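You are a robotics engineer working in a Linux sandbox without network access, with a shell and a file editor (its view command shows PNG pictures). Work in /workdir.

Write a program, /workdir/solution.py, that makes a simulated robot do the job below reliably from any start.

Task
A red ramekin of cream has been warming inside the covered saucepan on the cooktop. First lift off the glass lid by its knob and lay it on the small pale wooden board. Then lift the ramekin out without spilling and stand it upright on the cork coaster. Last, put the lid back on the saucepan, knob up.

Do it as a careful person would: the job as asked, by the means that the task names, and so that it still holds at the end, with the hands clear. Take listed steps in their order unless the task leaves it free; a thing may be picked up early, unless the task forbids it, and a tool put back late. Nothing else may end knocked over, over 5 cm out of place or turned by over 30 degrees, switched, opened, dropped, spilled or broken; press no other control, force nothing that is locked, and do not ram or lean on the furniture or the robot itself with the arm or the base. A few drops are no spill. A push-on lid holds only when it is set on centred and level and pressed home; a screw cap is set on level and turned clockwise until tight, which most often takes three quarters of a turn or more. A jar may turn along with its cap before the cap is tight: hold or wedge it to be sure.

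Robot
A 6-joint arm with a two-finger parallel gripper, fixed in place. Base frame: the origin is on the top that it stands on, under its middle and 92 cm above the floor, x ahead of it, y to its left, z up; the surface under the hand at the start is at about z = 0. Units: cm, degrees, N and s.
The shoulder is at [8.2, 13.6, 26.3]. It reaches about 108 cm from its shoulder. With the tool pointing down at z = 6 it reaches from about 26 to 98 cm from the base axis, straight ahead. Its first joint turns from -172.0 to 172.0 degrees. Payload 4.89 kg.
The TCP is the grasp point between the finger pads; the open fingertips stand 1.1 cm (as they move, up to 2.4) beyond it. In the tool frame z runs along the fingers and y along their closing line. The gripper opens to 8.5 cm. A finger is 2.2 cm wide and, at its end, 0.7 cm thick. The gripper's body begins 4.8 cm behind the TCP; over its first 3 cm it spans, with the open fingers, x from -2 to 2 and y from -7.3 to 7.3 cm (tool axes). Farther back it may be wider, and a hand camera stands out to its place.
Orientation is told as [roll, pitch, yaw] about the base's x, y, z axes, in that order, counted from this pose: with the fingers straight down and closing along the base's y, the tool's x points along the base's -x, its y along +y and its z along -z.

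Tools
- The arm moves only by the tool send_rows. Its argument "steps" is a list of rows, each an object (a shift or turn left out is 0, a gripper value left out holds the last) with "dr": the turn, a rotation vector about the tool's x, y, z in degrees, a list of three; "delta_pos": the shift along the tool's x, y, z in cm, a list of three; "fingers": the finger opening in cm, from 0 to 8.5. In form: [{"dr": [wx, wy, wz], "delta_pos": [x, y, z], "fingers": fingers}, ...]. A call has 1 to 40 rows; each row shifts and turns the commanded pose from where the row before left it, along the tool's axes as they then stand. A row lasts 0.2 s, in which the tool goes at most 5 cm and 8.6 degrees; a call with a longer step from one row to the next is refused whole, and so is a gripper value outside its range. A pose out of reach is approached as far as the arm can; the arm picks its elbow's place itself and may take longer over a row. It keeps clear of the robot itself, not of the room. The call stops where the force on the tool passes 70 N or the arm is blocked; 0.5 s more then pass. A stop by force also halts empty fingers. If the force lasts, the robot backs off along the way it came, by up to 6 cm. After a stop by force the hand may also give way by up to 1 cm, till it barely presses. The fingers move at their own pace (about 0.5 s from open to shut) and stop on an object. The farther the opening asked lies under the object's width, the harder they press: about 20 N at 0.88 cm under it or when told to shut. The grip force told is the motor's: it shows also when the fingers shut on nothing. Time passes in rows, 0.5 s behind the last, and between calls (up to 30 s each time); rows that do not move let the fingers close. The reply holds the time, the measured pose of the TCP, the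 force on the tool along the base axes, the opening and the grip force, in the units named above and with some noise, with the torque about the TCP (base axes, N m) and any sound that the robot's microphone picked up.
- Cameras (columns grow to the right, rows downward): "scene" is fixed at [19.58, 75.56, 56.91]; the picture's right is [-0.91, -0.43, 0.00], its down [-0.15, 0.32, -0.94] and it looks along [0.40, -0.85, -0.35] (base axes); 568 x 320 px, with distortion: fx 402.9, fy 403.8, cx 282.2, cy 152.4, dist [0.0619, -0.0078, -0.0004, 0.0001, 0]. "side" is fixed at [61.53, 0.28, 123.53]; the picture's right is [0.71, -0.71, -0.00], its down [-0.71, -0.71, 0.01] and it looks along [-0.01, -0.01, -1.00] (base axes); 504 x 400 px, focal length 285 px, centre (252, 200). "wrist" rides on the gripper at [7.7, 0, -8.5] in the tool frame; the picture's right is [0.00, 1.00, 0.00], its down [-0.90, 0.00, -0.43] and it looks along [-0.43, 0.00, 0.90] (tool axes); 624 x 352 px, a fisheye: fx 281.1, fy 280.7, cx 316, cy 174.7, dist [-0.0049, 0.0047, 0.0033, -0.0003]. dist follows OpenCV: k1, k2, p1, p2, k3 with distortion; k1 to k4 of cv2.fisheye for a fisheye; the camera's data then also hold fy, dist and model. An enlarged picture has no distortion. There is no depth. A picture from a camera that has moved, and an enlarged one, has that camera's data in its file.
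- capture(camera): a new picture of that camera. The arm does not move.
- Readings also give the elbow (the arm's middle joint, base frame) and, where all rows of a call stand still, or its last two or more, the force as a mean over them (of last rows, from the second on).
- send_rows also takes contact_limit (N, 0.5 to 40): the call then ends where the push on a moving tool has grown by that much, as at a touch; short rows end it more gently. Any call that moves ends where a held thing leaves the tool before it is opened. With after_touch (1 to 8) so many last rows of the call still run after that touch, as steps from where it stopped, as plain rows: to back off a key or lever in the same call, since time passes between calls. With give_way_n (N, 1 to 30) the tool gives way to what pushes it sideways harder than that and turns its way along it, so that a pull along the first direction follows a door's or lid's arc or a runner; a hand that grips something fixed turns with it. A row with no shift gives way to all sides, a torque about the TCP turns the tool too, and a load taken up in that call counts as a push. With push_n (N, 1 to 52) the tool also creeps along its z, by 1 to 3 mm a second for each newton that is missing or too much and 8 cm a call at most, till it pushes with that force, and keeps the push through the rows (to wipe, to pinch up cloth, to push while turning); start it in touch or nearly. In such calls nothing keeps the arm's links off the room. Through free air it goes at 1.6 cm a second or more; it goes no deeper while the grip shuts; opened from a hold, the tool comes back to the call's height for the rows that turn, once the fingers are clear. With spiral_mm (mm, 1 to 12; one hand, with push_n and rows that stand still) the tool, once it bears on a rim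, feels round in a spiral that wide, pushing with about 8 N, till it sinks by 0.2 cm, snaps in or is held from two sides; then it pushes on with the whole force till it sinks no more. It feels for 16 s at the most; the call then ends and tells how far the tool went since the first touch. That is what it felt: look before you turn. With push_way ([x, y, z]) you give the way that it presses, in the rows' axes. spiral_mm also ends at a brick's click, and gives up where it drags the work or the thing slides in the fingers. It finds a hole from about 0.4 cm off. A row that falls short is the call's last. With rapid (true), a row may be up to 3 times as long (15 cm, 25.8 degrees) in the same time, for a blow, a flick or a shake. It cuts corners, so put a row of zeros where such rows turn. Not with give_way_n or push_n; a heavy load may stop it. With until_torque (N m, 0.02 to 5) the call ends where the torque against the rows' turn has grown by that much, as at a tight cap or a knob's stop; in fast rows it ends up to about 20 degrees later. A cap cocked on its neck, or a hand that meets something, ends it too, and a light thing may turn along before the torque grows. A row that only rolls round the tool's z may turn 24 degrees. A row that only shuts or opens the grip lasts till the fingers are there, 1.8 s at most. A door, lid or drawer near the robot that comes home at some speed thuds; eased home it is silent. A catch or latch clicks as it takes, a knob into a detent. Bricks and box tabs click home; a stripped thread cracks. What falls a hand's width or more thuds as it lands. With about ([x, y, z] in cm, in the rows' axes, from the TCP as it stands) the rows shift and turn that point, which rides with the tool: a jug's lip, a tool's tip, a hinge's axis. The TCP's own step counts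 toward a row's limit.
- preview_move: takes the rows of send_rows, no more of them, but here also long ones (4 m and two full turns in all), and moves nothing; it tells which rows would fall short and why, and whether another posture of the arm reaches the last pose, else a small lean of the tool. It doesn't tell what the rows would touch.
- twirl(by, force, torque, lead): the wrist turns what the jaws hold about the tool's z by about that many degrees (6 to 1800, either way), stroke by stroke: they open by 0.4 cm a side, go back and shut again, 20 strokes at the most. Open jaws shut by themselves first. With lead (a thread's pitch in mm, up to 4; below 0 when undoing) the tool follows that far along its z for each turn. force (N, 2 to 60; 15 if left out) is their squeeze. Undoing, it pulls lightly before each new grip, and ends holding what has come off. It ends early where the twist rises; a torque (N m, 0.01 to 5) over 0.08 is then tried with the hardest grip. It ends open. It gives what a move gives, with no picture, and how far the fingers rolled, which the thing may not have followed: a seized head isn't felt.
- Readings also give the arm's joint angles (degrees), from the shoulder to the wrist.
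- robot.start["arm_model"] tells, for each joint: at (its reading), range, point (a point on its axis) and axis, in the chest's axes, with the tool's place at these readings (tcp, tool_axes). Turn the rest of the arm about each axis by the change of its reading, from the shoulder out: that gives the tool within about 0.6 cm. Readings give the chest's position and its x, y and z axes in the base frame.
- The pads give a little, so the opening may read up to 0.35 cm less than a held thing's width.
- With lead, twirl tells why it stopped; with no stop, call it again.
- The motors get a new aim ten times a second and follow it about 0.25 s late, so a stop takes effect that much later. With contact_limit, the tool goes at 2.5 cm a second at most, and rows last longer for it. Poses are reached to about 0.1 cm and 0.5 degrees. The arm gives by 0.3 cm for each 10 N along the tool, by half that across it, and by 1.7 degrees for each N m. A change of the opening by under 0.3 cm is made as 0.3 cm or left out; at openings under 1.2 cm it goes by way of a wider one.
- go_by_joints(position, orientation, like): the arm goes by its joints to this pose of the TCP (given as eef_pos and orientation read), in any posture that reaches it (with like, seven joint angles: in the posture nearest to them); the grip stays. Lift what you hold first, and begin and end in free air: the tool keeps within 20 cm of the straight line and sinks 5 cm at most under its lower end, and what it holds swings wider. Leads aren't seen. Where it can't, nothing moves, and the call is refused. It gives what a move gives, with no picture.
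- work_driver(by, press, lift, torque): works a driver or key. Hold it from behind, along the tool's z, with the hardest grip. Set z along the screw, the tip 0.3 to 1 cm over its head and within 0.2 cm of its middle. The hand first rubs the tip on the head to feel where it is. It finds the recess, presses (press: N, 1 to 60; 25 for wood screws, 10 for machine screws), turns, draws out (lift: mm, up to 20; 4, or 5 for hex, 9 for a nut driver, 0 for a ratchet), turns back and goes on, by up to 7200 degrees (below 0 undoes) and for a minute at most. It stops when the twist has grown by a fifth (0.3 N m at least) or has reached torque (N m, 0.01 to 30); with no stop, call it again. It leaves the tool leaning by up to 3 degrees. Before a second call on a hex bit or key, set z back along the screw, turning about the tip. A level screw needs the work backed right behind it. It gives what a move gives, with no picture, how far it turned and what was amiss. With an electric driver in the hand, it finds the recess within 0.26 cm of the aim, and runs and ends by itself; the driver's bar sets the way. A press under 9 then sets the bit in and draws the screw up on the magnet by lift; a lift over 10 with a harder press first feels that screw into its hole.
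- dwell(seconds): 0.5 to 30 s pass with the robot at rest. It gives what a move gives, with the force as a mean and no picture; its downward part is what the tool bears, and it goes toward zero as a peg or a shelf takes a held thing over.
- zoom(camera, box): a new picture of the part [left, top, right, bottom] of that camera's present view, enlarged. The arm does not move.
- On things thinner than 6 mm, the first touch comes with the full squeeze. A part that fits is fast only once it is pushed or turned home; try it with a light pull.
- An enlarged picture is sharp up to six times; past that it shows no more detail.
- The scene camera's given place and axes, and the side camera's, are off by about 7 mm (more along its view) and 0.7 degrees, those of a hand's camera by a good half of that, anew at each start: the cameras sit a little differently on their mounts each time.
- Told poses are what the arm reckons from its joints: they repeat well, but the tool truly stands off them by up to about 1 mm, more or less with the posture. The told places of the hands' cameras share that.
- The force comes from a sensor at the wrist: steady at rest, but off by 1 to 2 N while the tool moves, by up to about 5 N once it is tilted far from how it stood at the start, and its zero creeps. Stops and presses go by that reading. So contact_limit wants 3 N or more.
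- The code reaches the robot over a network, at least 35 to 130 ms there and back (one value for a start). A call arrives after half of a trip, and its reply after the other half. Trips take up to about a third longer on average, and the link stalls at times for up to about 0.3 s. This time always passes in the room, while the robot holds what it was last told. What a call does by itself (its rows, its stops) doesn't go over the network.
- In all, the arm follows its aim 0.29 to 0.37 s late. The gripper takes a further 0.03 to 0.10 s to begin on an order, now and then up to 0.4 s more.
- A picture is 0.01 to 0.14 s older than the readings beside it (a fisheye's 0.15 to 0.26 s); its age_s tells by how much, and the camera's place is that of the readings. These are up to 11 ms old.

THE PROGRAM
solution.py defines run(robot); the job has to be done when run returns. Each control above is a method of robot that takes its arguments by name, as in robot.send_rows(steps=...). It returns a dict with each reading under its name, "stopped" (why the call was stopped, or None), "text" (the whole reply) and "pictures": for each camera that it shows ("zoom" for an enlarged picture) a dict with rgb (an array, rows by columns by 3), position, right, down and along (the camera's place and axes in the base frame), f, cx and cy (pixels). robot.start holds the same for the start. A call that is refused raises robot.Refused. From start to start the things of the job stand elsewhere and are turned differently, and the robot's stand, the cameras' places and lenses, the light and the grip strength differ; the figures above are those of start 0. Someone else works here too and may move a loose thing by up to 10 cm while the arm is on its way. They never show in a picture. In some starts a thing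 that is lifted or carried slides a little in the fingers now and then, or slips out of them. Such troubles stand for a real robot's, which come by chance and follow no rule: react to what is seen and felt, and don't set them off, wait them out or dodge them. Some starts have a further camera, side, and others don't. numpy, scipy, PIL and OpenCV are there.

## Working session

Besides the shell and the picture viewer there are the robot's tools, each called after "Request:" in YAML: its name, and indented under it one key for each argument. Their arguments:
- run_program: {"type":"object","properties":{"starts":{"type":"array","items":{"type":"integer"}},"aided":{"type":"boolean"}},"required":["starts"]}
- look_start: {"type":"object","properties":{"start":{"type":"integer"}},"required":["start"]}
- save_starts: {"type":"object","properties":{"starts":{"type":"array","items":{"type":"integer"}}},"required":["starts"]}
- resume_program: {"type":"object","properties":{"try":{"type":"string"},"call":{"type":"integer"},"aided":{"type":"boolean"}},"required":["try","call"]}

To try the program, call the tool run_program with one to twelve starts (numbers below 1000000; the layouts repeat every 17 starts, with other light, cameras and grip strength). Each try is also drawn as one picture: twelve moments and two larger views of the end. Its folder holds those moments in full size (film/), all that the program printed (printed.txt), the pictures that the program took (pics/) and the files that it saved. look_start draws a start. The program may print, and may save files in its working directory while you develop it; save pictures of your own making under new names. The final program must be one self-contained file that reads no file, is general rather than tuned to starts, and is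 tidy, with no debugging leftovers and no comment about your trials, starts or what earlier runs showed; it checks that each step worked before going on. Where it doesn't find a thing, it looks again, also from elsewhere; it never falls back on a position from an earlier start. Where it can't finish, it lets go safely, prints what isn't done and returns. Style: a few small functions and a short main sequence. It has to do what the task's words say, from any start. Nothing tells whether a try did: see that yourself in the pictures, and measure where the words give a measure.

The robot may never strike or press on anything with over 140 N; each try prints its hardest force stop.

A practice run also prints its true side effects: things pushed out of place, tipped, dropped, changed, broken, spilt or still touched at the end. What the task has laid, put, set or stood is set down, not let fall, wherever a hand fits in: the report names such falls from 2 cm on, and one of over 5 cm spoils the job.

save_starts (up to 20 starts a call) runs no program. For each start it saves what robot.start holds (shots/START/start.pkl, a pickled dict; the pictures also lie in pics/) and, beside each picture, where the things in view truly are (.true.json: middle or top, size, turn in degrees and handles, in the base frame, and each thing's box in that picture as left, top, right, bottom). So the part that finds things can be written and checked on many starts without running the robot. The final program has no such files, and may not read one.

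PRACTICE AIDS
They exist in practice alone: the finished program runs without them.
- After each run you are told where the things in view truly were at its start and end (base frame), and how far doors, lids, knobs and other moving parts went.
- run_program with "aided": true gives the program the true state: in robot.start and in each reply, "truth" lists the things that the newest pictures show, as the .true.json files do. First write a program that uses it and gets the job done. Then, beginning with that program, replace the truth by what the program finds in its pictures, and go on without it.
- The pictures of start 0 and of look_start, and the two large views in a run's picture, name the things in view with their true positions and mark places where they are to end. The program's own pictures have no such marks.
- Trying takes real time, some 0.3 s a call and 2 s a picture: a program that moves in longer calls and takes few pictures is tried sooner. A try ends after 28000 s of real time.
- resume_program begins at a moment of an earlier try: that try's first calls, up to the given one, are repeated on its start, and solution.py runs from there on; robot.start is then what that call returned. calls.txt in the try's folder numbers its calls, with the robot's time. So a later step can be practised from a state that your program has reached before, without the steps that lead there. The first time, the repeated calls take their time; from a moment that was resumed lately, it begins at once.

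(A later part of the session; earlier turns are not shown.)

Request:
run_program:
  starts: [17,24,27,45,33,22,29,23]
  aided: true

```text
start 17: the program ran to its end; ended at 166 s after 89 calls; force stops 0; side effects: none; picture: runs/009_start17/film.png
truly, at the start (base frame, cm): saucepan lid middle [91.0, 20.8, 17.7], turned -45.0 degrees; wooden trivet middle [51.3, -10.7, 1.5], turned -168.0 degrees; ramekin middle [91.0, 20.8, 8.8], turned -45.0 degrees; cork coaster middle [33.8, -26.9, 0.4], turned 179.0 degrees; saucepan middle [96.9, 14.9, 11.1], turned -45.0 degrees; microwave time dial middle [53.7, -25.6, 14.0], turned to 0.0 degrees (shut 0.0, open 240.0); microwave door middle [70.9, -11.4, 13.7], turned to 0.0 degrees (shut 0.0, open 95.0); microwave stop button middle [56.1, -24.5, 6.0], slid to -0.0 (shut 0.0, open 0.3); microwave start button middle [52.7, -27.9, 6.0], slid to -0.0 (shut 0.0, open 0.3); air fryer temperature dial middle [51.6, -45.5, 27.9], turned to 0.0 degrees (shut 0.0, open 180.0)
truly, at the end (base frame, cm): saucepan lid middle [91.1, 20.7, 17.8], turned -46.0 degrees; wooden trivet middle [51.3, -10.7, 1.5], turned -168.0 degrees; ramekin middle [33.8, -27.3, 2.9], turned -96.0 degrees; cork coaster middle [33.8, -26.9, 0.4], turned 179.0 degrees; saucepan middle [96.9, 14.9, 11.1], turned -45.0 degrees; microwave time dial middle [53.7, -25.6, 14.0], turned to 0.0 degrees (shut 0.0, open 240.0); microwave door middle [70.9, -11.4, 13.7], turned to 0.0 degrees (shut 0.0, open 95.0); microwave stop button middle [56.1, -24.5, 6.0], slid to -0.0 (shut 0.0, open 0.3); microwave start button middle [52.7, -27.9, 6.0], slid to -0.0 (shut 0.0, open 0.3); air fryer temperature dial middle [51.6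, -45.5, 27.9], turned to 0.0 degrees (shut 0.0, open 180.0); microwave middle [78.4, -26.1, 13.0], turned -135.0 degrees; air fryer time dial middle [45.5, -51.6, 27.9], turned to 0.0 degrees (shut 0.0, open 180.0)
truly, parts that move: microwave time dial turns from 0 (shut) to 240 (open) degrees: 0 at the start, 0 to 0 on the way, 0 at the end; microwave door turns from 0 (shut) to 95 (open) degrees: 0 at the start, 0 to 0 on the way, 0 at the end; microwave stop button slides from 0 (shut) to 3 (open) mm: -0 at the start, -0 to -0 on the way, -0 at the end; microwave start button slides from 0 (shut) to 3 (open) mm: -0 at the start, -0 to -0 on the way, -0 at the end; air fryer temperature dial turns from 0 (shut) to 180 (open) degrees: 0 at the start, 0 to 0 on the way, 0 at the end; air fryer time dial turns from 0 (shut) to 180 (open) degrees: 0 at the start, 0 to 0 on the way, 0 at the end; air fryer basket slides from 0 (shut) to 190 (open) mm: 0 at the start, 0 to 0 on the way, 0 at the end; right cooktop dial turns from 0 (shut) to 150 (open) degrees: 0 at the start, 0 to 0 on the way, 0 at the end
Done: lay the lid on the board.
Done: stand the ramekin on the coaster.
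Done: put the lid back on the saucepan.

start 24: the program ran to its end; ended at 155 s after 89 calls; force stops 0; side effects: none; picture: runs/009_start24/film.png
truly, at the start (base frame, cm): saucepan lid middle [91.0, 20.8, 17.7], turned -45.0 degrees; wooden trivet middle [59.1, 8.8, 1.5], turned -137.0 degrees; ramekin middle [91.0, 20.8, 8.8], turned -45.0 degrees; cork coaster middle [41.2, -14.0, 0.4], turned 115.0 degrees; saucepan middle [96.9, 14.9, 11.1], turned -45.0 degrees; microwave door middle [70.9, -11.4, 13.7], turned to 0.0 degrees (shut 0.0, open 95.0); microwave time dial middle [53.7, -25.6, 14.0], turned to 0.0 degrees (shut 0.0, open 240.0); microwave stop button middle [56.1, -24.5, 6.0], slid to -0.0 (shut 0.0, open 0.3); microwave start button middle [52.7, -27.9, 6.0], slid to -0.0 (shut 0.0, open 0.3); air fryer temperature dial middle [51.6, -45.5, 27.9], turned to 0.0 degrees (shut 0.0, open 180.0); microwave middle [78.4, -26.1, 13.0], turned -135.0 degrees
truly, at the end (base frame, cm): saucepan lid middle [90.9, 20.7, 17.7], turned -48.0 degrees; wooden trivet middle [59.1, 8.8, 1.5], turned -137.0 degrees; ramekin middle [41.0, -14.1, 2.9], turned -77.0 degrees; cork coaster middle [41.2, -14.0, 0.4], turned 115.0 degrees; saucepan middle [96.9, 14.9, 11.1], turned -45.0 degrees; microwave time dial middle [53.7, -25.6, 14.0], turned to 0.0 degrees (shut 0.0, open 240.0); microwave door middle [70.9, -11.4, 13.7], turned to 0.0 degrees (shut 0.0, open 95.0); microwave stop button middle [56.1, -24.5, 6.0], slid to -0.0 (shut 0.0, open 0.3); microwave start button middle [52.7, -27.9, 6.0], slid to -0.0 (shut 0.0, open 0.3); air fryer temperature dial middle [51.6, -45.5, 27.9], turned to 0.0 degrees (shut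 0.0, open 180.0); microwave middle [78.4, -26.1, 13.0], turned -135.0 degrees; air fryer time dial middle [45.5, -51.6, 27.9], turned to 0.0 degrees (shut 0.0, open 180.0)
truly, parts that move: microwave door turns from 0 (shut) to 95 (open) degrees: 0 at the start, 0 to 0 on the way, 0 at the end; microwave time dial turns from 0 (shut) to 240 (open) degrees: 0 at the start, 0 to 0 on the way, 0 at the end; microwave stop button slides from 0 (shut) to 3 (open) mm: -0 at the start, -0 to -0 on the way, -0 at the end; microwave start button slides from 0 (shut) to 3 (open) mm: -0 at the start, -0 to -0 on the way, -0 at the end; air fryer temperature dial turns from 0 (shut) to 180 (open) degrees: 0 at the start, 0 to 0 on the way, 0 at the end; air fryer time dial turns from 0 (shut) to 180 (open) degrees: 0 at the start, 0 to 0 on the way, 0 at the end; air fryer basket slides from 0 (shut) to 190 (open) mm: 0 at the start, 0 to 0 on the way, 0 at the end; right cooktop dial turns from 0 (shut) to 150 (open) degrees: 0 at the start, 0 to 0 on the way, 0 at the end
Done: lay the lid on the board.
Done: stand the ramekin on the coaster.
Done: put the lid back on the saucepan.

start 27: the program ran to its end; ended at 183 s after 101 calls; force stops 0; side effects: none; picture: runs/009_start27/film.png
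truly, at the start (base frame, cm): saucepan lid middle [98.1, 13.7, 17.7], turned -45.0 degrees; wooden trivet middle [65.0, -4.2, 1.5], turned 149.0 degrees; ramekin middle [98.1, 13.7, 8.8], turned -45.0 degrees; cork coaster middle [47.2, -12.7, 0.4], turned -168.0 degrees; saucepan middle [103.9, 7.8, 11.1], turned -45.0 degrees
truly, at the end (base frame, cm): saucepan lid middle [98.0, 13.5, 17.8], turned -36.0 degrees; wooden trivet middle [64.9, -4.3, 1.5], turned 149.0 degrees; ramekin middle [46.7, -12.7, 2.9], turned -94.0 degrees; cork coaster middle [47.2, -12.7, 0.4], turned -168.0 degrees; saucepan middle [103.9, 7.8, 11.1], turned -45.0 degrees; microwave time dial middle [60.8, -32.6, 14.0], turned to 0.0 degrees (shut 0.0, open 240.0); microwave door middle [77.9, -18.5, 13.7], turned to 0.0 degrees (shut 0.0, open 95.0); microwave stop button middle [63.2, -31.6, 6.0], slid to -0.0 (shut 0.0, open 0.3); microwave start button middle [59.8, -35.0, 6.0], slid to -0.0 (shut 0.0, open 0.3)
truly, parts that move: microwave time dial turns from 0 (shut) to 240 (open) degrees: 0 at the start, 0 to 0 on the way, 0 at the end; microwave door turns from 0 (shut) to 95 (open) degrees: 0 at the start, 0 to 0 on the way, 0 at the end; microwave stop button slides from 0 (shut) to 3 (open) mm: -0 at the start, -0 to -0 on the way, -0 at the end; microwave start button slides from 0 (shut) to 3 (open) mm: -0 at the start, -0 to -0 on the way, -0 at the end; air fryer temperature dial turns from 0 (shut) to 180 (open) degrees: 0 at the start, 0 to 0 on the way, 0 at the end; right cooktop dial turns from 0 (shut) to 150 (open) degrees: 0 at the start, 0 to 0 on the way, 0 at the end; left cooktop dial turns from 0 (shut) to 150 (open) degrees: 0 at the start, 0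 to 0 on the way, 0 at the end; air fryer basket slides from 0 (shut) to 190 (open) mm: 0 at the start, 0 to 0 on the way, 0 at the end
Done: lay the lid on the board.
Done: stand the ramekin on the coaster.
Setback: the lid slipped out of the fingers.
Done: put the lid back on the saucepan.

start 45: the program ran to its end; ended at 186 s after 107 calls; force stops 0; side effects: none; picture: runs/009_start45/film.png
truly, at the start (base frame, cm): saucepan lid middle [91.0, 20.7, 17.7], turned -45.0 degrees; wooden trivet middle [57.6, 2.8, 1.5], turned -43.0 degrees; ramekin middle [91.0, 20.7, 8.8], turned -45.0 degrees; cork coaster middle [53.4, -13.4, 0.4], turned -130.0 degrees; saucepan middle [96.9, 14.8, 11.1], turned -45.0 degrees
truly, at the end (base frame, cm): saucepan lid middle [91.1, 20.8, 17.8], turned -50.0 degrees; wooden trivet middle [57.5, 2.8, 1.5], turned -43.0 degrees; ramekin middle [53.4, -13.3, 2.9], turned -77.0 degrees; cork coaster middle [53.4, -13.4, 0.4], turned -130.0 degrees; saucepan middle [96.9, 14.9, 11.1], turned -45.0 degrees; microwave time dial middle [53.7, -25.6, 14.0], turned to 0.0 degrees (shut 0.0, open 240.0); microwave door middle [70.9, -11.4, 13.7], turned to 0.0 degrees (shut 0.0, open 95.0); microwave stop button middle [56.1, -24.6, 6.0], slid to -0.0 (shut 0.0, open 0.3); microwave start button middle [52.7, -28.0, 6.0], slid to -0.0 (shut 0.0, open 0.3); air fryer temperature dial middle [51.6, -45.5, 27.9], turned to 0.0 degrees (shut 0.0, open 180.0); microwave middle [78.4, -26.1, 13.0], turned -135.0 degrees; air fryer time dial middle [45.5, -51.6, 27.9], turned to 0.0 degrees (shut 0.0, open 180.0)
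truly, parts that move: microwave time dial turns from 0 (shut) to 240 (open) degrees: 0 at the start, 0 to 0 on the way, 0 at the end; microwave door turns from 0 (shut) to 95 (open) degrees: 0 at the start, 0 to 0 on the way, 0 at the end; microwave stop button slides from 0 (shut) to 3 (open) mm: -0 at the start, -0 to -0 on the way, -0 at the end; microwave start button slides from 0 (shut) to 3 (open) mm: -0 at the start, -0 to -0 on the way, -0 at the end; air fryer temperature dial turns from 0 (shut) to 180 (open) degrees: 0 at the start, 0 to 0 on the way, 0 at the end; air fryer time dial turns from 0 (shut) to 180 (open) degrees: 0 at the start, 0 to 0 on the way, 0 at the end; air fryer basket slides from 0 (shut) to 190 (open) mm: 0 at the start, 0 to 0 on the way, 0 at the end; right cooktop dial turns from 0 (shut) to 150 (open) degrees: 0 at the start, 0 to 0 on the way, 0 at the end
Done: lay the lid on the board.
Done: stand the ramekin on the coaster.
Setback: the lid slipped out of the fingers.
Done: put the lid back on the saucepan.

start 33: the program ran to its end; ended at 173 s after 95 calls; force stops 0; side effects: none; picture: runs/009_start33/film.png
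truly, at the start (base frame, cm): saucepan lid middle [91.0, 20.8, 17.7], turned -45.0 degrees; wooden trivet middle [59.0, 8.9, 1.5], turned -133.0 degrees; ramekin middle [91.0, 20.8, 8.8], turned -45.0 degrees; cork coaster middle [51.9, -14.0, 0.4], turned 40.0 degrees; saucepan middle [96.9, 14.9, 11.1], turned -45.0 degrees; air fryer temperature dial middle [51.6, -45.5, 27.9], turned to 0.0 degrees (shut 0.0, open 180.0); air fryer time dial middle [45.5, -51.6, 27.9], turned to 0.0 degrees (shut 0.0, open 180.0); microwave time dial middle [53.7, -25.6, 14.0], turned to 0.0 degrees (shut 0.0, open 240.0); air fryer middle [49.5, -49.5, 14.9], turned -135.0 degrees; microwave start button middle [52.7, -27.9, 6.0], slid to -0.0 (shut 0.0, open 0.3); microwave stop button middle [56.1, -24.5, 6.0], slid to -0.0 (shut 0.0, open 0.3); microwave middle [78.4, -26.1, 13.0], turned -135.0 degrees; microwave door middle [70.9, -11.4, 13.7], turned to 0.0 degrees (shut 0.0, open 95.0); plate cabinet door middle [73.8, -27.7, 77.4], turned to 0.0 degrees (shut 0.0, open 95.0); air fryer basket middle [44.8, -44.7, 6.7], slid to 0.0 (shut 0.0, open 19.0)
truly, at the end (base frame, cm): saucepan lid middle [90.9, 20.8, 17.7], turned -46.0 degrees; wooden trivet middle [59.0, 8.9, 1.5], turned -133.0 degrees; ramekin middle [51.6, -14.0, 2.9], turned -75.0 degrees; cork coaster middle [51.9, -14.0, 0.4], turned 40.0 degrees; saucepan middle [96.9, 14.9, 11.1], turned -45.0 degrees; microwave time dial middle [53.7, -25.6, 14.0], turned to 0.0 degrees (shut 0.0, open 240.0); microwave door middle [70.9, -11.4, 13.7], turned to 0.0 degrees (shut 0.0, open 95.0); microwave stop button middle [56.1, -24.5, 6.0], slid to -0.0 (shut 0.0, open 0.3); microwave start button middle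 [52.7, -27.9, 6.0], slid to -0.0 (shut 0.0, open 0.3); air fryer temperature dial middle [51.6, -45.5, 27.9], turned to 0.0 degrees (shut 0.0, open 180.0); microwave middle [78.4, -26.1, 13.0], turned -135.0 degrees; air fryer time dial middle [45.5, -51.6, 27.9], turned to 0.0 degrees (shut 0.0, open 180.0)
truly, parts that move: air fryer temperature dial turns from 0 (shut) to 180 (open) degrees: 0 at the start, 0 to 0 on the way, 0 at the end; air fryer time dial turns from 0 (shut) to 180 (open) degrees: 0 at the start, 0 to 0 on the way, 0 at the end; microwave time dial turns from 0 (shut) to 240 (open) degrees: 0 at the start, 0 to 0 on the way, 0 at the end; microwave start button slides from 0 (shut) to 3 (open) mm: -0 at the start, -0 to -0 on the way, -0 at the end; microwave stop button slides from 0 (shut) to 3 (open) mm: -0 at the start, -0 to -0 on the way, -0 at the end; microwave door turns from 0 (shut) to 95 (open) degrees: 0 at the start, 0 to 0 on the way, 0 at the end; plate cabinet door turns from 0 (shut) to 95 (open) degrees: 0 at the start, 0 to 0 on the way, 0 at the end; air fryer basket slides from 0 (shut) to 190 (open) mm: 0 at the start, 0 to 0 on the way, 0 at the end
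Done: lay the lid on the board.
Done: stand the ramekin on the coaster.
Done: put the lid back on the saucepan.

start 22: the program ran to its end; ended at 176 s after 95 calls; force stops 0; side effects: none; picture: runs/009_start22/film.png
truly, at the start (base frame, cm): saucepan lid middle [87.5, 24.3, 17.7], turned -45.0 degrees; wooden trivet middle [65.1, 2.1, 1.5], turned 46.0 degrees; ramekin middle [87.4, 24.3, 8.8], turned -45.0 degrees; cork coaster middle [41.7, -7.1, 0.4], turned -8.0 degrees; saucepan middle [93.3, 18.4, 11.1], turned -45.0 degrees; right cooktop dial middle [70.2, 28.8, 5.5], turned to 0.0 degrees (shut 0.0, open 150.0)
truly, at the end (base frame, cm): saucepan lid middle [87.5, 24.3, 17.7], turned -42.0 degrees; wooden trivet middle [65.1, 2.0, 1.5], turned 46.0 degrees; ramekin middle [41.7, -6.9, 2.9], turned -73.0 degrees; cork coaster middle [41.7, -7.1, 0.4], turned -8.0 degrees; saucepan middle [93.3, 18.4, 11.1], turned -45.0 degrees; microwave time dial middle [50.2, -22.0, 14.0], turned to 0.0 degrees (shut 0.0, open 240.0); microwave door middle [67.3, -7.9, 13.7], turned to 0.0 degrees (shut 0.0, open 95.0); microwave stop button middle [52.6, -21.0, 6.0], slid to -0.0 (shut 0.0, open 0.3); microwave start button middle [49.2, -24.4, 6.0], slid to -0.0 (shut 0.0, open 0.3); air fryer temperature dial middle [48.0, -42.0, 27.9], turned to 0.0 degrees (shut 0.0, open 180.0); microwave middle [74.9, -22.6, 13.0], turned -135.0 degrees; air fryer time dial middle [42.0, -48.0, 27.9], turned to 0.0 degrees (shut 0.0, open 180.0); air fryer middle [46.0, -46.0, 14.9], turned -135.0 degrees
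truly, parts that move: right cooktop dial turns from 0 (shut) to 150 (open) degrees: 0 at the start, 0 to 0 on the way, 0 at the end; microwave time dial turns from 0 (shut) to 240 (open) degrees: 0 at the start, 0 to 0 on the way, 0 at the end; microwave door turns from 0 (shut) to 95 (open) degrees: 0 at the start, 0 to 0 on the way, 0 at the end; microwave stop button slides from 0 (shut) to 3 (open) mm: -0 at the start, -0 to -0 on the way, -0 at the end; microwave start button slides from 0 (shut) to 3 (open) mm: -0 at the start, -0 to -0 on the way, -0 at the end; air fryer temperature dial turns from 0 (shut) to 180 (open) degrees: 0 at the start, 0 to 0 on the way, 0 at the end; air fryer time dial turns from 0 (shut) to 180 (open) degrees: 0 at the start, 0 to 0 on the way, 0 at the end; air fryer basket slides from 0 (shut) to 190 (open) mm: 0 at the start, 0 to 0 on the way, 0 at the end
Done: lay the lid on the board.
Done: stand the ramekin on the coaster.
Done: put the lid back on the saucepan.

start 29: the program ran to its end; ended at 158 s after 89 calls; force stops 0; side effects: none; picture: runs/009_start29/film.png
truly, at the start (base frame, cm): saucepan lid middle [91.0, 20.8, 17.7], turned -45.0 degrees; wooden trivet middle [62.2, 2.4, 1.5], turned 102.0 degrees; ramekin middle [91.0, 20.8, 8.8], turned -45.0 degrees; cork coaster middle [45.2, -5.6, 0.4], turned 27.0 degrees; saucepan middle [96.9, 14.9, 11.1], turned -45.0 degrees; microwave door middle [70.9, -11.4, 13.7], turned to 0.0 degrees (shut 0.0, open 95.0); microwave time dial middle [53.7, -25.6, 14.0], turned to 0.0 degrees (shut 0.0, open 240.0); microwave stop button middle [56.1, -24.5, 6.0], slid to -0.0 (shut 0.0, open 0.3); microwave start button middle [52.7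, -27.9, 6.0], slid to -0.0 (shut 0.0, open 0.3)
truly, at the end (base frame, cm): saucepan lid middle [90.9, 20.8, 17.8], turned -44.0 degrees; wooden trivet middle [62.2, 2.4, 1.5], turned 102.0 degrees; ramekin middle [44.9, -5.4, 2.9], turned -61.0 degrees; cork coaster middle [45.2, -5.6, 0.4], turned 27.0 degrees; saucepan middle [96.9, 14.9, 11.1], turned -45.0 degrees; microwave time dial middle [53.7, -25.6, 14.0], turned to 0.0 degrees (shut 0.0, open 240.0); microwave door middle [70.9, -11.4, 13.7], turned to 0.0 degrees (shut 0.0, open 95.0); microwave stop button middle [56.1, -24.5, 6.0], slid to -0.0 (shut 0.0, open 0.3); microwave start button middle [52.7, -27.9, 6.0], slid to -0.0 (shut 0.0, open 0.3); air fryer temperature dial middle [51.6, -45.5, 27.9], turned to 0.0 degrees (shut 0.0, open 180.0); microwave middle [78.4, -26.1, 13.0], turned -135.0 degrees; air fryer time dial middle [45.5, -51.6, 27.9], turned to 0.0 degrees (shut 0.0, open 180.0)
truly, parts that move: microwave door turns from 0 (shut) to 95 (open) degrees: 0 at the start, 0 to 0 on the way, 0 at the end; microwave time dial turns from 0 (shut) to 240 (open) degrees: 0 at the start, 0 to 0 on the way, 0 at the end; microwave stop button slides from 0 (shut) to 3 (open) mm: -0 at the start, -0 to -0 on the way, -0 at the end; microwave start button slides from 0 (shut) to 3 (open) mm: -0 at the start, -0 to -0 on the way, -0 at the end; air fryer temperature dial turns from 0 (shut) to 180 (open) degrees: 0 at the start, 0 to 0 on the way, 0 at the end; air fryer time dial turns from 0 (shut) to 180 (open) degrees: 0 at the start, 0 to 0 on the way, 0 at the end; right cooktop dial turns from 0 (shut) to 150 (open) degrees: 0 at the start, 0 to 0 on the way, 0 at the end; left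 cooktop dial turns from 0 (shut) to 150 (open) degrees: 0 at the start, 0 to 0 on the way, 0 at the end
Done: lay the lid on the board.
Done: stand the ramekin on the coaster.
Done: put the lid back on the saucepan.

start 23: the program ran to its end; ended at 190 s after 101 calls; force stops 0; side effects: none; picture: runs/009_start23/film.png
truly, at the start (base frame, cm): saucepan lid middle [98.1, 13.7, 17.7], turned -45.0 degrees; wooden trivet middle [72.4, -3.5, 1.5], turned -122.0 degrees; ramekin middle [98.1, 13.7, 8.8], turned -45.0 degrees; cork coaster middle [33.4, -21.1, 0.4], turned 123.0 degrees; saucepan middle [103.9, 7.8, 11.1], turned -45.0 degrees
truly, at the end (base frame, cm): saucepan lid middle [98.2, 13.6, 17.7], turned -41.0 degrees; wooden trivet middle [72.4, -3.5, 1.5], turned -122.0 degrees; ramekin middle [33.2, -20.8, 2.9], turned -115.0 degrees; cork coaster middle [33.4, -21.1, 0.4], turned 123.0 degrees; saucepan middle [104.0, 7.8, 11.1], turned -45.0 degrees; microwave time dial middle [60.8, -32.6, 14.0], turned to 0.0 degrees (shut 0.0, open 240.0); microwave door middle [77.9, -18.5, 13.7], turned to 0.0 degrees (shut 0.0, open 95.0); microwave stop button middle [63.2, -31.6, 6.0], slid to -0.0 (shut 0.0, open 0.3); microwave start button middle [59.8, -35.0, 6.0], slid to -0.0 (shut 0.0, open 0.3)
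truly, parts that move: microwave time dial turns from 0 (shut) to 240 (open) degrees: 0 at the start, 0 to 0 on the way, 0 at the end; microwave door turns from 0 (shut) to 95 (open) degrees: 0 at the start, 0 to 0 on the way, 0 at the end; microwave stop button slides from 0 (shut) to 3 (open) mm: -0 at the start, -0 to -0 on the way, -0 at the end; microwave start button slides from 0 (shut) to 3 (open) mm: -0 at the start, -0 to -0 on the way, -0 at the end; air fryer temperature dial turns from 0 (shut) to 180 (open) degrees: 0 at the start, 0 to 0 on the way, 0 at the end; right cooktop dial turns from 0 (shut) to 150 (open) degrees: 0 at the start, 0 to 0 on the way, 0 at the end; left cooktop dial turns from 0 (shut) to 150 (open) degrees: 0 at the start, 0 to 0 on the way, 0 at the end; towel drawer slides from 0 (shut) to 410 (open) mm: 0 at the start, 0 to 0 on the way, 0 at the end
Done: lay the lid on the board.
Done: stand the ramekin on the coaster.
Setback: the lid slipped out of the fingers.
Done: put the lid back on the saucepan.
```

```bash
cd /workdir && cp main.py main_v2.py && for s in 17 24 27 45 33 22 29 23; do echo == $s; grep -E "mid|stopped|Setback|!!|reach 25|held" runs/009_start$s/dbg.txt | sed -E 's/ F \[[^]]*\]//; s/ T \[[^]]*\]//; s/stopped in row [0-9]+: //; s/the force on the tool changed.*/touch/; s/ori \[([^]]*)\]/(\1)/; s/reach 1.5 //; s/ [0-9.]+s$//; s/  +/ /g' | cut -c1-130; done
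```

```text
== 17
 fit coaster reach 25 z 35 score 0.81 [ 33.67 -27.2 0.8 ] tilt [0. 0.] ERR [-0.13 -0.3 0. ] 0
 fit board reach 25 z 35 score 0.76 [ 51.16 -10.91 2.3 ] tilt [0. 0.] ERR [-0.14 -0.21 0. ] 0
 fit lid reach 25 z 35 score 0.31 [ 59.89 -30.74 3.15] tilt [-1.5 9.8] ERR [-31.11 -51.54 -12.85] 0
 fit lid reach 25 z 35 score 0.89 [91.28 20.63 16.05] tilt [ 0.2 -1. ] ERR [ 0.28 -0.17 0.05] 0
 fit held lid z 35 score 0.65 [ 47.79 -10.49 30.12] tilt [-2.4 0.8] intool [-0.03 -0.32 4.9 ] ERR [-0.01 -0.19 0.02] 3
 fit held lid z 22 score 0.65 [ 51.39 -10.64 16.6 ] tilt [-1.4 -2.5] intool [ 0.01 -0.07 5.38] ERR [ 0.09 0.16 -0.4 ] 1
 mid board 1.2 0.31 [-0.4 -0.1 0. ]
 mid board 12 0.31 [-0.4 -0.1 0. ]
mv t57 [ 51.3 -11.2 8.1] (3.5, 1.2, -13.5) err [ 0.05 -0.02 1.13] w 4.04 elb 127.8 touch
 fit held ramekin z 35 score 0.70 [ 35.15 -28.64 35.08] tilt [1. 0.7] intool [ 0.1 0.07 -0.18] ERR [0.05 0.16 0.28] 2
 fit held ramekin z 22 score 0.61 [ 33.42 -27.26 22.43] tilt [-1.5 0.3] intool [ 0.22 -0.08 -0.42] ERR [-0.18 0.14 0.53] 3
 mid coaster 1.2 0.44 [0.4 0.2 0. ]
 mid coaster 12 0.44 [0.4 0.2 0. ]
mv t108 [ 33.8 -27.3 3.1] (1.4, -0.5, -44.3) err [0.02 0.06 2.67] w 7.96 elb 142.2 touch
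 fit held lid z 35 score 0.67 [87.77 19.82 30.57] tilt [ 0.4 -0.2] intool [ 0.01 -0.01 4.41] ERR [0.07 0.02 0.07] 0
 fit held lid z 26 score 0.64 [90.9 20.63 21.97] tilt [-0.2 0.1] intool [0.04 0. 4.44] ERR [-0. 0.03 0.07] 0
 mid saucepan 1.2 0.32 [0.2 0.2 0. ]
 mid saucepan 12 0.32 [0.2 0.2 0. ]
mv t150 [91. 20.7 18.9] (-0.1, -0.8, 13.9) err [ 0.08 -0.01 1.69] w 4.04 elb 32.9 touch
== 24
 fit coaster reach 25 z 35 score 0.71 [ 41.05 -14.12 0.8 ] tilt [0. 0.] ERR [-0.15 -0.12 0. ] 0
 fit board reach 25 z 35 score 0.80 [58.76 8.63 2.3 ] tilt [0. 0.] ERR [-0.34 -0.17 0. ] 0
 fit lid reach 25 z 35 score 0.32 [ 70.9 -10.44 14.47] tilt [ 2.8 -3.1] ERR [-20.1 -31.24 -1.53] 0
 fit lid reach 25 z 35 score 0.76 [91.19 20.79 15.94] tilt [ 0.4 -0.4] ERR [ 0.19 -0.01 -0.06] 0
 fit held lid z 35 score 0.65 [55.66 8.11 30.02] tilt [ 0.4 -0.6] intool [-0.11 -0.02 4.95] ERR [0.06 0.01 0.02] 0
 fit held lid z 22 score 0.63 [58.85 8.75 16.66] tilt [ 1.1 -0.9] intool [-0.09 0.09 5.3 ] ERR [-0.05 0.05 0.06] 1
 mid board 1.2 0.31 [0. 0.6 0. ]
 mid board 12 0.31 [0. 0.6 0. ]
mv t53 [59. 8.7 8. ] (-1.2, 1.5, 9.1) err [ 0.06 -0. 2.22] w 4.04 elb 115.7 touch
 !! saucepan lid [59.0, 8.8, 6.3] -> [59.0, 8.9, 5.9] -53.0 0
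 fit held ramekin z 35 score 0.71 [ 42.89 -14.72 36.18] tilt [-0.2 -0.9] intool [ 0.05 0.03 -1.13] ERR [-0.01 0.08 -0.02] 0
 fit held ramekin z 22 score 0.65 [ 40.95 -14.11 23.18] tilt [ 0.2 -0.1] intool [ 0.04 0.01 -1.15] ERR [ 0.05 -0.01 -0.02] 1
 mid coaster 1.2 0.41 [0. 0. 0.]
 mid coaster 12 0.41 [0. 0. 0.]
mv t100 [ 41. -14.1 2.4] (-0.1, 0.6, -21.8) err [ 0.03 -0.02 1.47] w 8.03 elb 143.7 touch
 fit held lid z 35 score 0.69 [87.61 19.93 30.33] tilt [0.2 0.2] intool [-0.11 -0.04 4.47] ERR [ 0.01 -0.07 0.03] 0
 fit held lid z 26 score 0.69 [90.7 20.58 21.99] tilt [-0.3 -0.2] intool [-0.11 -0.03 4.51] ERR [-0. -0.02 0.09] 0
 mid saucepan 1.2 0.32 [1. 0.2 0. ]
 mid saucepan 12 0.32 [1. 0.2 0. ]
mv t141 [90.8 20.7 19. ] (0.2, 0.1, 13.5) err [0.04 0.01 1.57] w 4.04 elb 31.8 touch
== 27
 fit coaster reach 25 z 35 score 0.87 [ 46.76 -12.86 0.8 ] tilt [0. 0.] ERR [-0.44 -0.16 0. ] 0
 fit board reach 25 z 35 score 0.81 [64.32 -4.47 2.3 ] tilt [0. 0.] ERR [-0.68 -0.27 0. ] 0
 fit lid reach 25 z 35 score 0.32 [ 72.2 -18.11 17.8 ] tilt [-0.9 2.3] ERR [-25.9 -31.81 1.8 ] 0
 fit lid reach 25 z 35 score 0.63 [98.89 13.3 15.28] tilt [ 0.6 -1.6] ERR [ 0.79 -0.4 -0.72] 0
 fit held lid z 35 score 0.58 [60.95 -4.17 29.79] tilt [-1.2 -0.2] intool [ 1.28 -0.04 5.07] ERR [-0.05 -0.07 -0.01] 1
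 fit held lid z 22 score 0.59 [64.66 -4.42 16.61] tilt [-1.6 -0.5] intool [ 1.3 -0.09 5.18] ERR [-0.04 -0.02 0.01] 1
 mid board 1.2 0.38 [0. 0. 0.]
 mid board 12 0.38 [0. 0. 0.]
mv t58 [64.8 -4.6 8. ] (2.7, -11.8, -5.0) err [0.04 0.02 1.67] w 4.09 elb 116.9 touch
 fit held ramekin z 35 score 0.59 [ 47.84 -13.51 36.42] tilt [-3.2 -1.1] intool [ 0.55 0.16 -1.43] ERR [-0.16 0.49 0.22] 5
 fit held ramekin z 22 score 0.61 [ 46.92 -13.25 23.1 ] tilt [-0.6 1.4] intool [ 0.05 -0.01 -1.13] ERR [ 0.22 -0.15 0. ] 2
 mid coaster 1.2 0.71 [-0.2 0.6 0. ]
 mid coaster 12 0.71 [-0.2 0.6 0. ]
mv t106 [ 46.9 -12.9 2.4] (2.8, -6.2, -42.8) err [-0.01 0.02 2.03] w 7.92 elb 140.4 touch
 !! ramekin [46.6, -12.6, 3.2] -> [46.7, -12.7, 2.9] -94.0 0
mv t135 [64.7 -4.5 35. ] (-0.1, -13.1, -4.4) err [-0.09 0.07 -8.3 ] T w 0.0 elb 109.6 the held thing left the tool; the commande [
>>> Setback: the lid slipped out of the fingers.
 fit held lid z 35 score 0.60 [94.32 13.03 29.98] tilt [ 0.7 -0. ] intool [1.22 0.03 5. ] ERR [0.02 0.03 0.08] 1
 fit held lid z 27 score 0.57 [97.33 13.33 21.97] tilt [-0. -0.5] intool [1.24 0.05 4.97] ERR [-0.07 0.03 0.07] 0
 mid saucepan 1.2 0.53 [0. 0.2 0. ]
 mid saucepan 12 0.53 [0. 0.2 0. ]
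mv t168 [98.1 13.5 19.6] (-0.4, -12.7, 8.4) err [0.05 0.01 1.66] w 4.03 elb 30.9 touch
== 45
 fit coaster reach 25 z 35 score 0.58 [ 53.35 -13.21 0.8 ] tilt [0. 0.] ERR [-0.05 0.19 0. ] 0
 fit board reach 25 z 35 score 0.80 [57.5 2.83 2.3 ] tilt [0. 0.] ERR [-0.1 0.03 0. ] 0
 fit lid reach 25 z 35 score 0.29 [ 56.83 -31.97 5.88] tilt [-1.9 5. ] ERR [-34.17 -52.67 -10.12] 0
 fit lid reach 25 z 35 score 0.89 [91.34 20.89 16.11] tilt [ 0.9 -0.9] ERR [0.34 0.19 0.11] 0
 fit held lid z 35 score 0.61 [54.14 2.76 29.91] tilt [ 2.7 -1.7] intool [0.11 0.08 4.97] ERR [ 0.04 -0.04 -0.09] 2
 fit held lid z 22 score 0.62 [57.74 2.94 17.11] tilt [-0.7 1.4] intool [0.06 0.12 4.93] ERR [ 0.04 -0.06 0.01] 2
 mid board 1.2 0.39 [-0.3 -0.3 0. ]
 mid board 12 0.39 [-0.3 -0.3 0. ]
mv t55 [57.6 2.9 7.6] (-1.9, -0.6, 3.1) err [ 0.02 -0.05 1.56] w 4.03 elb 121.0 touch
 fit held ramekin z 35 score 0.70 [ 54.88 -14.07 36.14] tilt [ 0.8 -3.6] intool [ 0.34 0.03 -1.24] ERR [-0.12 0.03 0.04] 3
 fit held ramekin z 22 score 0.74 [ 53.43 -13.28 23.27] tilt [-0.1 -0.1] intool [ 0.31 0.01 -1.22] ERR [ 0.03 0.02 -0.03] 1
 mid coaster 1.2 0.30 [-0.2 -0.2 0. ]
 mid coaster 12 0.32 [-7.2 -6.8 0. ]
 fit held ramekin z 35 score 0.72 [ 55.06 -14.23 35.61] tilt [ 2.9 -3. ] intool [ 0.14 -0.13 -0.68] ERR [ 0.06 -0.23 -0.09] 1
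 fit held ramekin z 22 score 0.71 [ 53.3 -13.17 22.82] tilt [-2.8 1.6] intool [ 0.33 -0.02 -0.8 ] ERR [0.1 0.13 0.02] 4
 mid coaster 1.2 0.27 [-0.2 -0.2 0. ]
 mid coaster 12 0.31 [-9.2 -4. 0. ]
mv t110 [ 53.6 -13.5 2.7] (-2.8, 4.2, -25.9) err [-0.01 -0.02 1.56] w 7.92 elb 121.8 touch
mv t138 [57.6 2.9 35. ] (0.3, -1.3, 2.9) err [ 0.04 -0.03 -8.93] T w 0.0 elb 111.6 the held thing left the tool; the commande 
>>> Setback: the lid slipped out of the fingers.
 fit held lid z 35 score 0.68 [87.95 19.87 29.71] tilt [0.7 0.1] intool [0.01 0.01 5.18] ERR [ 0.15 -0.03 -0.09] 0
 fit held lid z 27 score 0.65 [90.68 20.73 22.01] tilt [ 0.1 -0.1] intool [0.03 0.02 5.17] ERR [ 0.08 0.03 -0.09] 0
 mid saucepan 1.2 0.33 [0. 0. 0.]
 mid saucepan 12 0.33 [0. 0. 0.]
mv t171 [91.2 20.8 19.7] (-0.6, -0.8, 14.2) err [-0. -0.04 1.57] w 4.03 elb 31.8 touch
== 33
 fit coaster reach 25 z 35 score 0.57 [ 51.65 -14.09 0.8 ] tilt [0. 0.] ERR [-0.25 -0.09 0. ] 0
 fit board reach 25 z 35 score 0.78 [58.86 9. 2.3 ] tilt [0. 0.] ERR [-0.14 0.1 0. ] 0
 fit lid reach 25 z 35 score 0.31 [ 68.59 -10.66 16.43] tilt [0.7 3.2] ERR [-22.41 -31.46 0.43] 0
 fit lid reach 25 z 35 score 0.73 [91.07 20.7 15.92] tilt [ 0.6 -0.1] ERR [ 0.07 -0.1 -0.08] 0
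 fit held lid z 35 score 0.70 [55.4 8.22 30.36] tilt [0. 0.] intool [-0.07 -0.04 4.57] ERR [ 0. -0.08 -0.04] 0
 fit held lid z 22 score 0.62 [58.78 8.93 17.49] tilt [-0.3 0.3] intool [-0.09 -0.03 4.54] ERR [ 0.08 -0.07 -0.01] 0
 mid board 1.2 0.32 [0. 0. 0.]
 mid board 12 0.32 [0. 0. 0.]
mv t58 [58.7 8.9 7.2] (0.0, -0.2, 9.4) err [0.03 0. 1.54] w 4.08 elb 118.0 touch
 fit held ramekin z 35 score 0.65 [ 54.08 -14.81 35.79] tilt [0.3 0.1] intool [-0.51 -0.05 -0.95] ERR [ 0.38 -0.11 -0.21] 0
 fit held ramekin z 22 score 0.67 [ 51.33 -13.88 23.17] tilt [-0.3 -0.7] intool [-0.11 -0.03 -1.14] ERR [ 0.03 0.02 -0.03] 1
 mid coaster 1.2 0.40 [-0.2 -0.2 0. ]
 mid coaster 12 0.40 [-0.2 -0.2 0. ]
mv t106 [ 51.6 -13.9 2.4] (-0.3, 0.8, -16.9) err [-0.03 0.01 1.51] w 8.08 elb 127.8 touch
 fit held lid z 35 score 0.73 [87.59 19.82 30.65] tilt [0.3 0.1] intool [-0.05 -0.05 4.43] ERR [-0.01 -0.08 0.05] 0
 fit held lid z 26 score 0.74 [90.47 20.61 21.53] tilt [ 2.7 -0.8] intool [ 0.07 -0.01 4.87] ERR [-0.13 -0.09 -0.47] 0
 mid saucepan 1.2 0.29 [-0.2 -0.2 0. ]
 mid saucepan 12 0.31 [ 1.4 -9. 0. ]
 fit held lid z 35 score 0.75 [87.51 19.78 30.17] tilt [ 3.5 -1.5] intool [ 0.03 -0.05 4.86] ERR [-0.09 -0.12 -0.43] 0
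 fit held lid z 27 score 0.73 [89.34 20.47 22.41] tilt [-3.5 1.5] intool [-0.08 -0.01 4.44] ERR [-0.06 -0.13 0.01] 4
 mid saucepan 1.2 0.46 [0. 0. 0.]
 mid saucepan 12 0.46 [0. 0. 0.]
mv t157 [90.8 20.7 18.9] (-0.2, -0.2, 13.8) err [ 0.05 -0. 1.53] w 4.04 elb 32.9 touch
== 22
 fit coaster reach 25 z 35 score 0.78 [41.52 -7.06 0.8 ] tilt [0. 0.] ERR [-0.18 0.04 0. ] 0
 fit board reach 25 z 35 score 0.74 [64.57 2.23 2.3 ] tilt [0. 0.] ERR [-0.53 0.13 0. ] 0
 fit lid reach 25 z 35 score 0.32 [ 65.88 -10.46 17.78] tilt [-0. -3.4] ERR [-21.62 -34.76 1.78] 0
 fit lid reach 25 z 35 score 0.82 [87.62 24.27 15.95] tilt [0.8 0.3] ERR [ 0.12 -0.03 -0.05] 0
 fit held lid z 35 score 0.66 [62.19 4.49 30.48] tilt [0.2 0.1] intool [-0.05 -0.01 4.52] ERR [-0.11 0.09 0.08] 0
 fit held lid z 22 score 0.64 [62.93 4.05 17.56] tilt [0.3 0.4] intool [-0.09 -0.05 4.47] ERR [-0.07 0.05 0.06] 0
 mid board 1.2 0.50 [0. 0. 0.]
 mid board 12 0.50 [0. 0. 0.]
mv t61 [62.8 4.2 7.2] (0.0, -0.5, -25.7) err [-0.07 -0.03 1.64] w 4.08 elb 112.3 touch
 fit held ramekin z 35 score 0.71 [43.4 -7.49 36.43] tilt [1.2 0.9] intool [ 0.11 0.03 -1.37] ERR [-0.1 0.11 0.23] 0
 fit held ramekin z 22 score 0.69 [41.33 -7.22 23.37] tilt [-0.9 0.2] intool [ 0.12 -0.12 -1.38] ERR [-0.17 -0.02 0.27] 1
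 mid coaster 1.2 0.43 [0. 0. 0.]
 mid coaster 12 0.43 [0. 0. 0.]
mv t110 [41.6 -7. 2.1] (0.1, -0.8, -11.4) err [0.07 0.06 1.77] w 8.12 elb 146.9 touch
 fit held lid z 35 score 0.62 [84.01 24.09 30.01] tilt [3.5 0.8] intool [-0.15 0.15 4.97] ERR [0.01 0.09 0.01] 3
 fit held lid z 27 score 0.67 [87.27 24.22 21.99] tilt [-0.1 -1. ] intool [-0.07 0.18 4.95] ERR [-0.13 -0.08 0.09] 0
 mid saucepan 1.2 0.28 [-0.2 0. 0. ]
 mid saucepan 12 0.33 [-3.6 -2.8 0. ]
 fit held lid z 35 score 0.70 [84.1 23.65 30.04] tilt [-0.3 0.2] intool [-0.14 0.17 4.98] ERR [-0. -0.05 0.04] 1
 fit held lid z 27 score 0.67 [87.29 24.36 22.04] tilt [-0. -1.4] intool [-0.06 0.18 4.93] ERR [-0.11 -0.04 0.04] 0
 mid saucepan 1.2 0.28 [-0.4 0. 0. ]
 mid saucepan 12 0.33 [-3.6 -2.8 0. ]
mv t161 [87.4 24.4 19.4] (-3.1, 0.5, 6.6) err [-0.03 0.02 1.62] w 4.04 elb 40.5 touch
== 29
 fit coaster reach 25 z 35 score 0.85 [45. -5.52 0.8 ] tilt [0. 0.] ERR [-0.2 0.08 0. ] 0
 fit board reach 25 z 35 score 0.79 [61.81 2.5 2.3 ] tilt [0. 0.] ERR [-0.39 0.1 0. ] 0
 fit lid reach 25 z 35 score 0.35 [ 68.79 -10.78 16.28] tilt [-1. 3.3] ERR [-22.21 -31.58 0.28] 0
 fit lid reach 25 z 35 score 0.73 [91.04 20.83 15.88] tilt [ 0.8 -0.3] ERR [ 0.04 0.03 -0.12] 0
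 fit held lid z 35 score 0.63 [58.38 2.43 30.59] tilt [0.1 0.2] intool [-0.11 0.05 4.53] ERR [-0.02 0.03 -0.01] 0
 fit held lid z 22 score 0.63 [61.88 2.35 17.44] tilt [0.1 0.1] intool [-0.11 0.01 4.53] ERR [-0.02 -0.05 0.04] 0
 mid board 1.2 0.51 [ 0.1 -0.4 0. ]
 mid board 12 0.51 [ 0.1 -0.4 0. ]
mv t54 [61.7 2.5 7.2] (-0.4, -0.2, 2.7) err [ 0.04 -0.01 1.56] w 4.08 elb 114.0 touch
 fit held ramekin z 35 score 0.74 [47.45 -5.85 35.9 ] tilt [0.2 0.9] intool [-0.43 0.03 -1.05] ERR [ 0.35 -0.05 -0.1 ] 0
 fit held ramekin z 22 score 0.76 [44.56 -5.5 23.17] tilt [-0.2 -1. ] intool [-0.13 -0.04 -1.16] ERR [-0.04 0. -0.03] 1
 mid coaster 1.2 0.51 [0. 0. 0.]
 mid coaster 12 0.51 [0. 0. 0.]
mv t102 [44.8 -5.4 2.3] (-0.3, -0.1, -7.9) err [0.06 0.01 1.59] w 8.01 elb 141.8 touch
 fit held lid z 35 score 0.67 [87.45 20.1 30.53] tilt [ 0.2 -1.7] intool [-0.06 0.06 4.44] ERR [-0.05 -0. 0.03] 0
 fit held lid z 26 score 0.69 [89.75 20.55 21.94] tilt [-0.1 1.9] intool [-0.07 0.02 4.49] ERR [-0.05 -0.05 0.04] 2
 mid saucepan 1.2 0.48 [0. 0. 0.]
 mid saucepan 12 0.48 [0. 0. 0.]
mv t143 [90.8 20.8 19. ] (-0.2, 0.0, 14.1) err [ 0.02 -0.02 1.62] w 4.08 elb 32.4 touch
== 23
 fit coaster reach 25 z 35 score 0.83 [ 33.44 -21.2 0.8 ] tilt [0. 0.] ERR [ 0.04 -0.1 0. ] 0
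 fit board reach 25 z 35 score 0.64 [72.41 -3.71 2.3 ] tilt [0. 0.] ERR [ 0.01 -0.21 0. ] 0
 fit lid reach 25 z 35 score 0.35 [69.46 -4.58 8.86] tilt [0.1 0.2] ERR [-28.64 -18.28 -7.14] 0
 fit lid reach 25 z 35 score 0.74 [98.31 13.68 16.08] tilt [ 0.2 -0.6] ERR [ 0.21 -0.02 0.08] 0
 fit held lid z 35 score 0.64 [68.8 -3.1 30.27] tilt [ 2.4 -1.4] intool [1.11 0.19 4.63] ERR [0. 0.1 0.07] 3
 fit held lid z 22 score 0.60 [72.22 -3.46 17.18] tilt [ 0.4 -0.2] intool [1.17 0.15 4.63] ERR [-0.08 -0.06 0.08] 1
 mid board 1.2 0.34 [0. 0. 0.]
 mid board 12 0.34 [0. 0. 0.]
mv t64 [72.4 -3.4 7.5] (-3.0, -12.7, -2.2) err [ 0.02 -0.08 1.63] w 4.03 elb 104.5 touch
 fit held ramekin z 35 score 0.55 [ 34.22 -22.99 36.13] tilt [-2.8 -0.5] intool [ 0.07 -0. -1.35] ERR [ 0.12 -0.09 0.03] 1
 fit held ramekin z 22 score 0.58 [ 33.4 -21.3 23.26] tilt [-0.6 -0.9] intool [-0.01 -0.06 -1.26] ERR [ 0.1 -0.3 -0.04] 2
 mid coaster 1.2 0.79 [-0.2 0.4 0. ]
 mid coaster 12 0.79 [-0.2 0.4 0. ]
mv t112 [ 33.5 -21.3 2.2] (0.6, -5.3, -63.2) err [-0.05 -0. 1.61] w 7.9 elb 152.3 touch
mv t142 [72.4 -3.5 35. ] (-0.3, -14.0, -2.9) err [ -0.06 0.07 -15.42] T w 0.0 elb 102.1 the held thing left the tool; the commande
>>> Setback: the lid slipped out of the fingers.
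 fit held lid z 35 score 0.64 [94.72 14.22 30.52] tilt [ 0.1 -0.8] intool [1.12 0. 4.37] ERR [0.02 0.02 0.12] 0
 fit held lid z 26 score 0.61 [97.28 13.44 21.95] tilt [ 0. -0.2] intool [1.1 0.02 4.37] ERR [-0.02 -0.06 0.15] 1
 mid saucepan 1.2 0.54 [-0.2 0.2 0. ]
 mid saucepan 12 0.54 [-0.2 0.2 0. ]
mv t176 [98.2 13.6 19. ] (-0.1, -13.3, -12.0) err [-0.01 0.01 1.68] w 4.03 elb 30.4 touch
```

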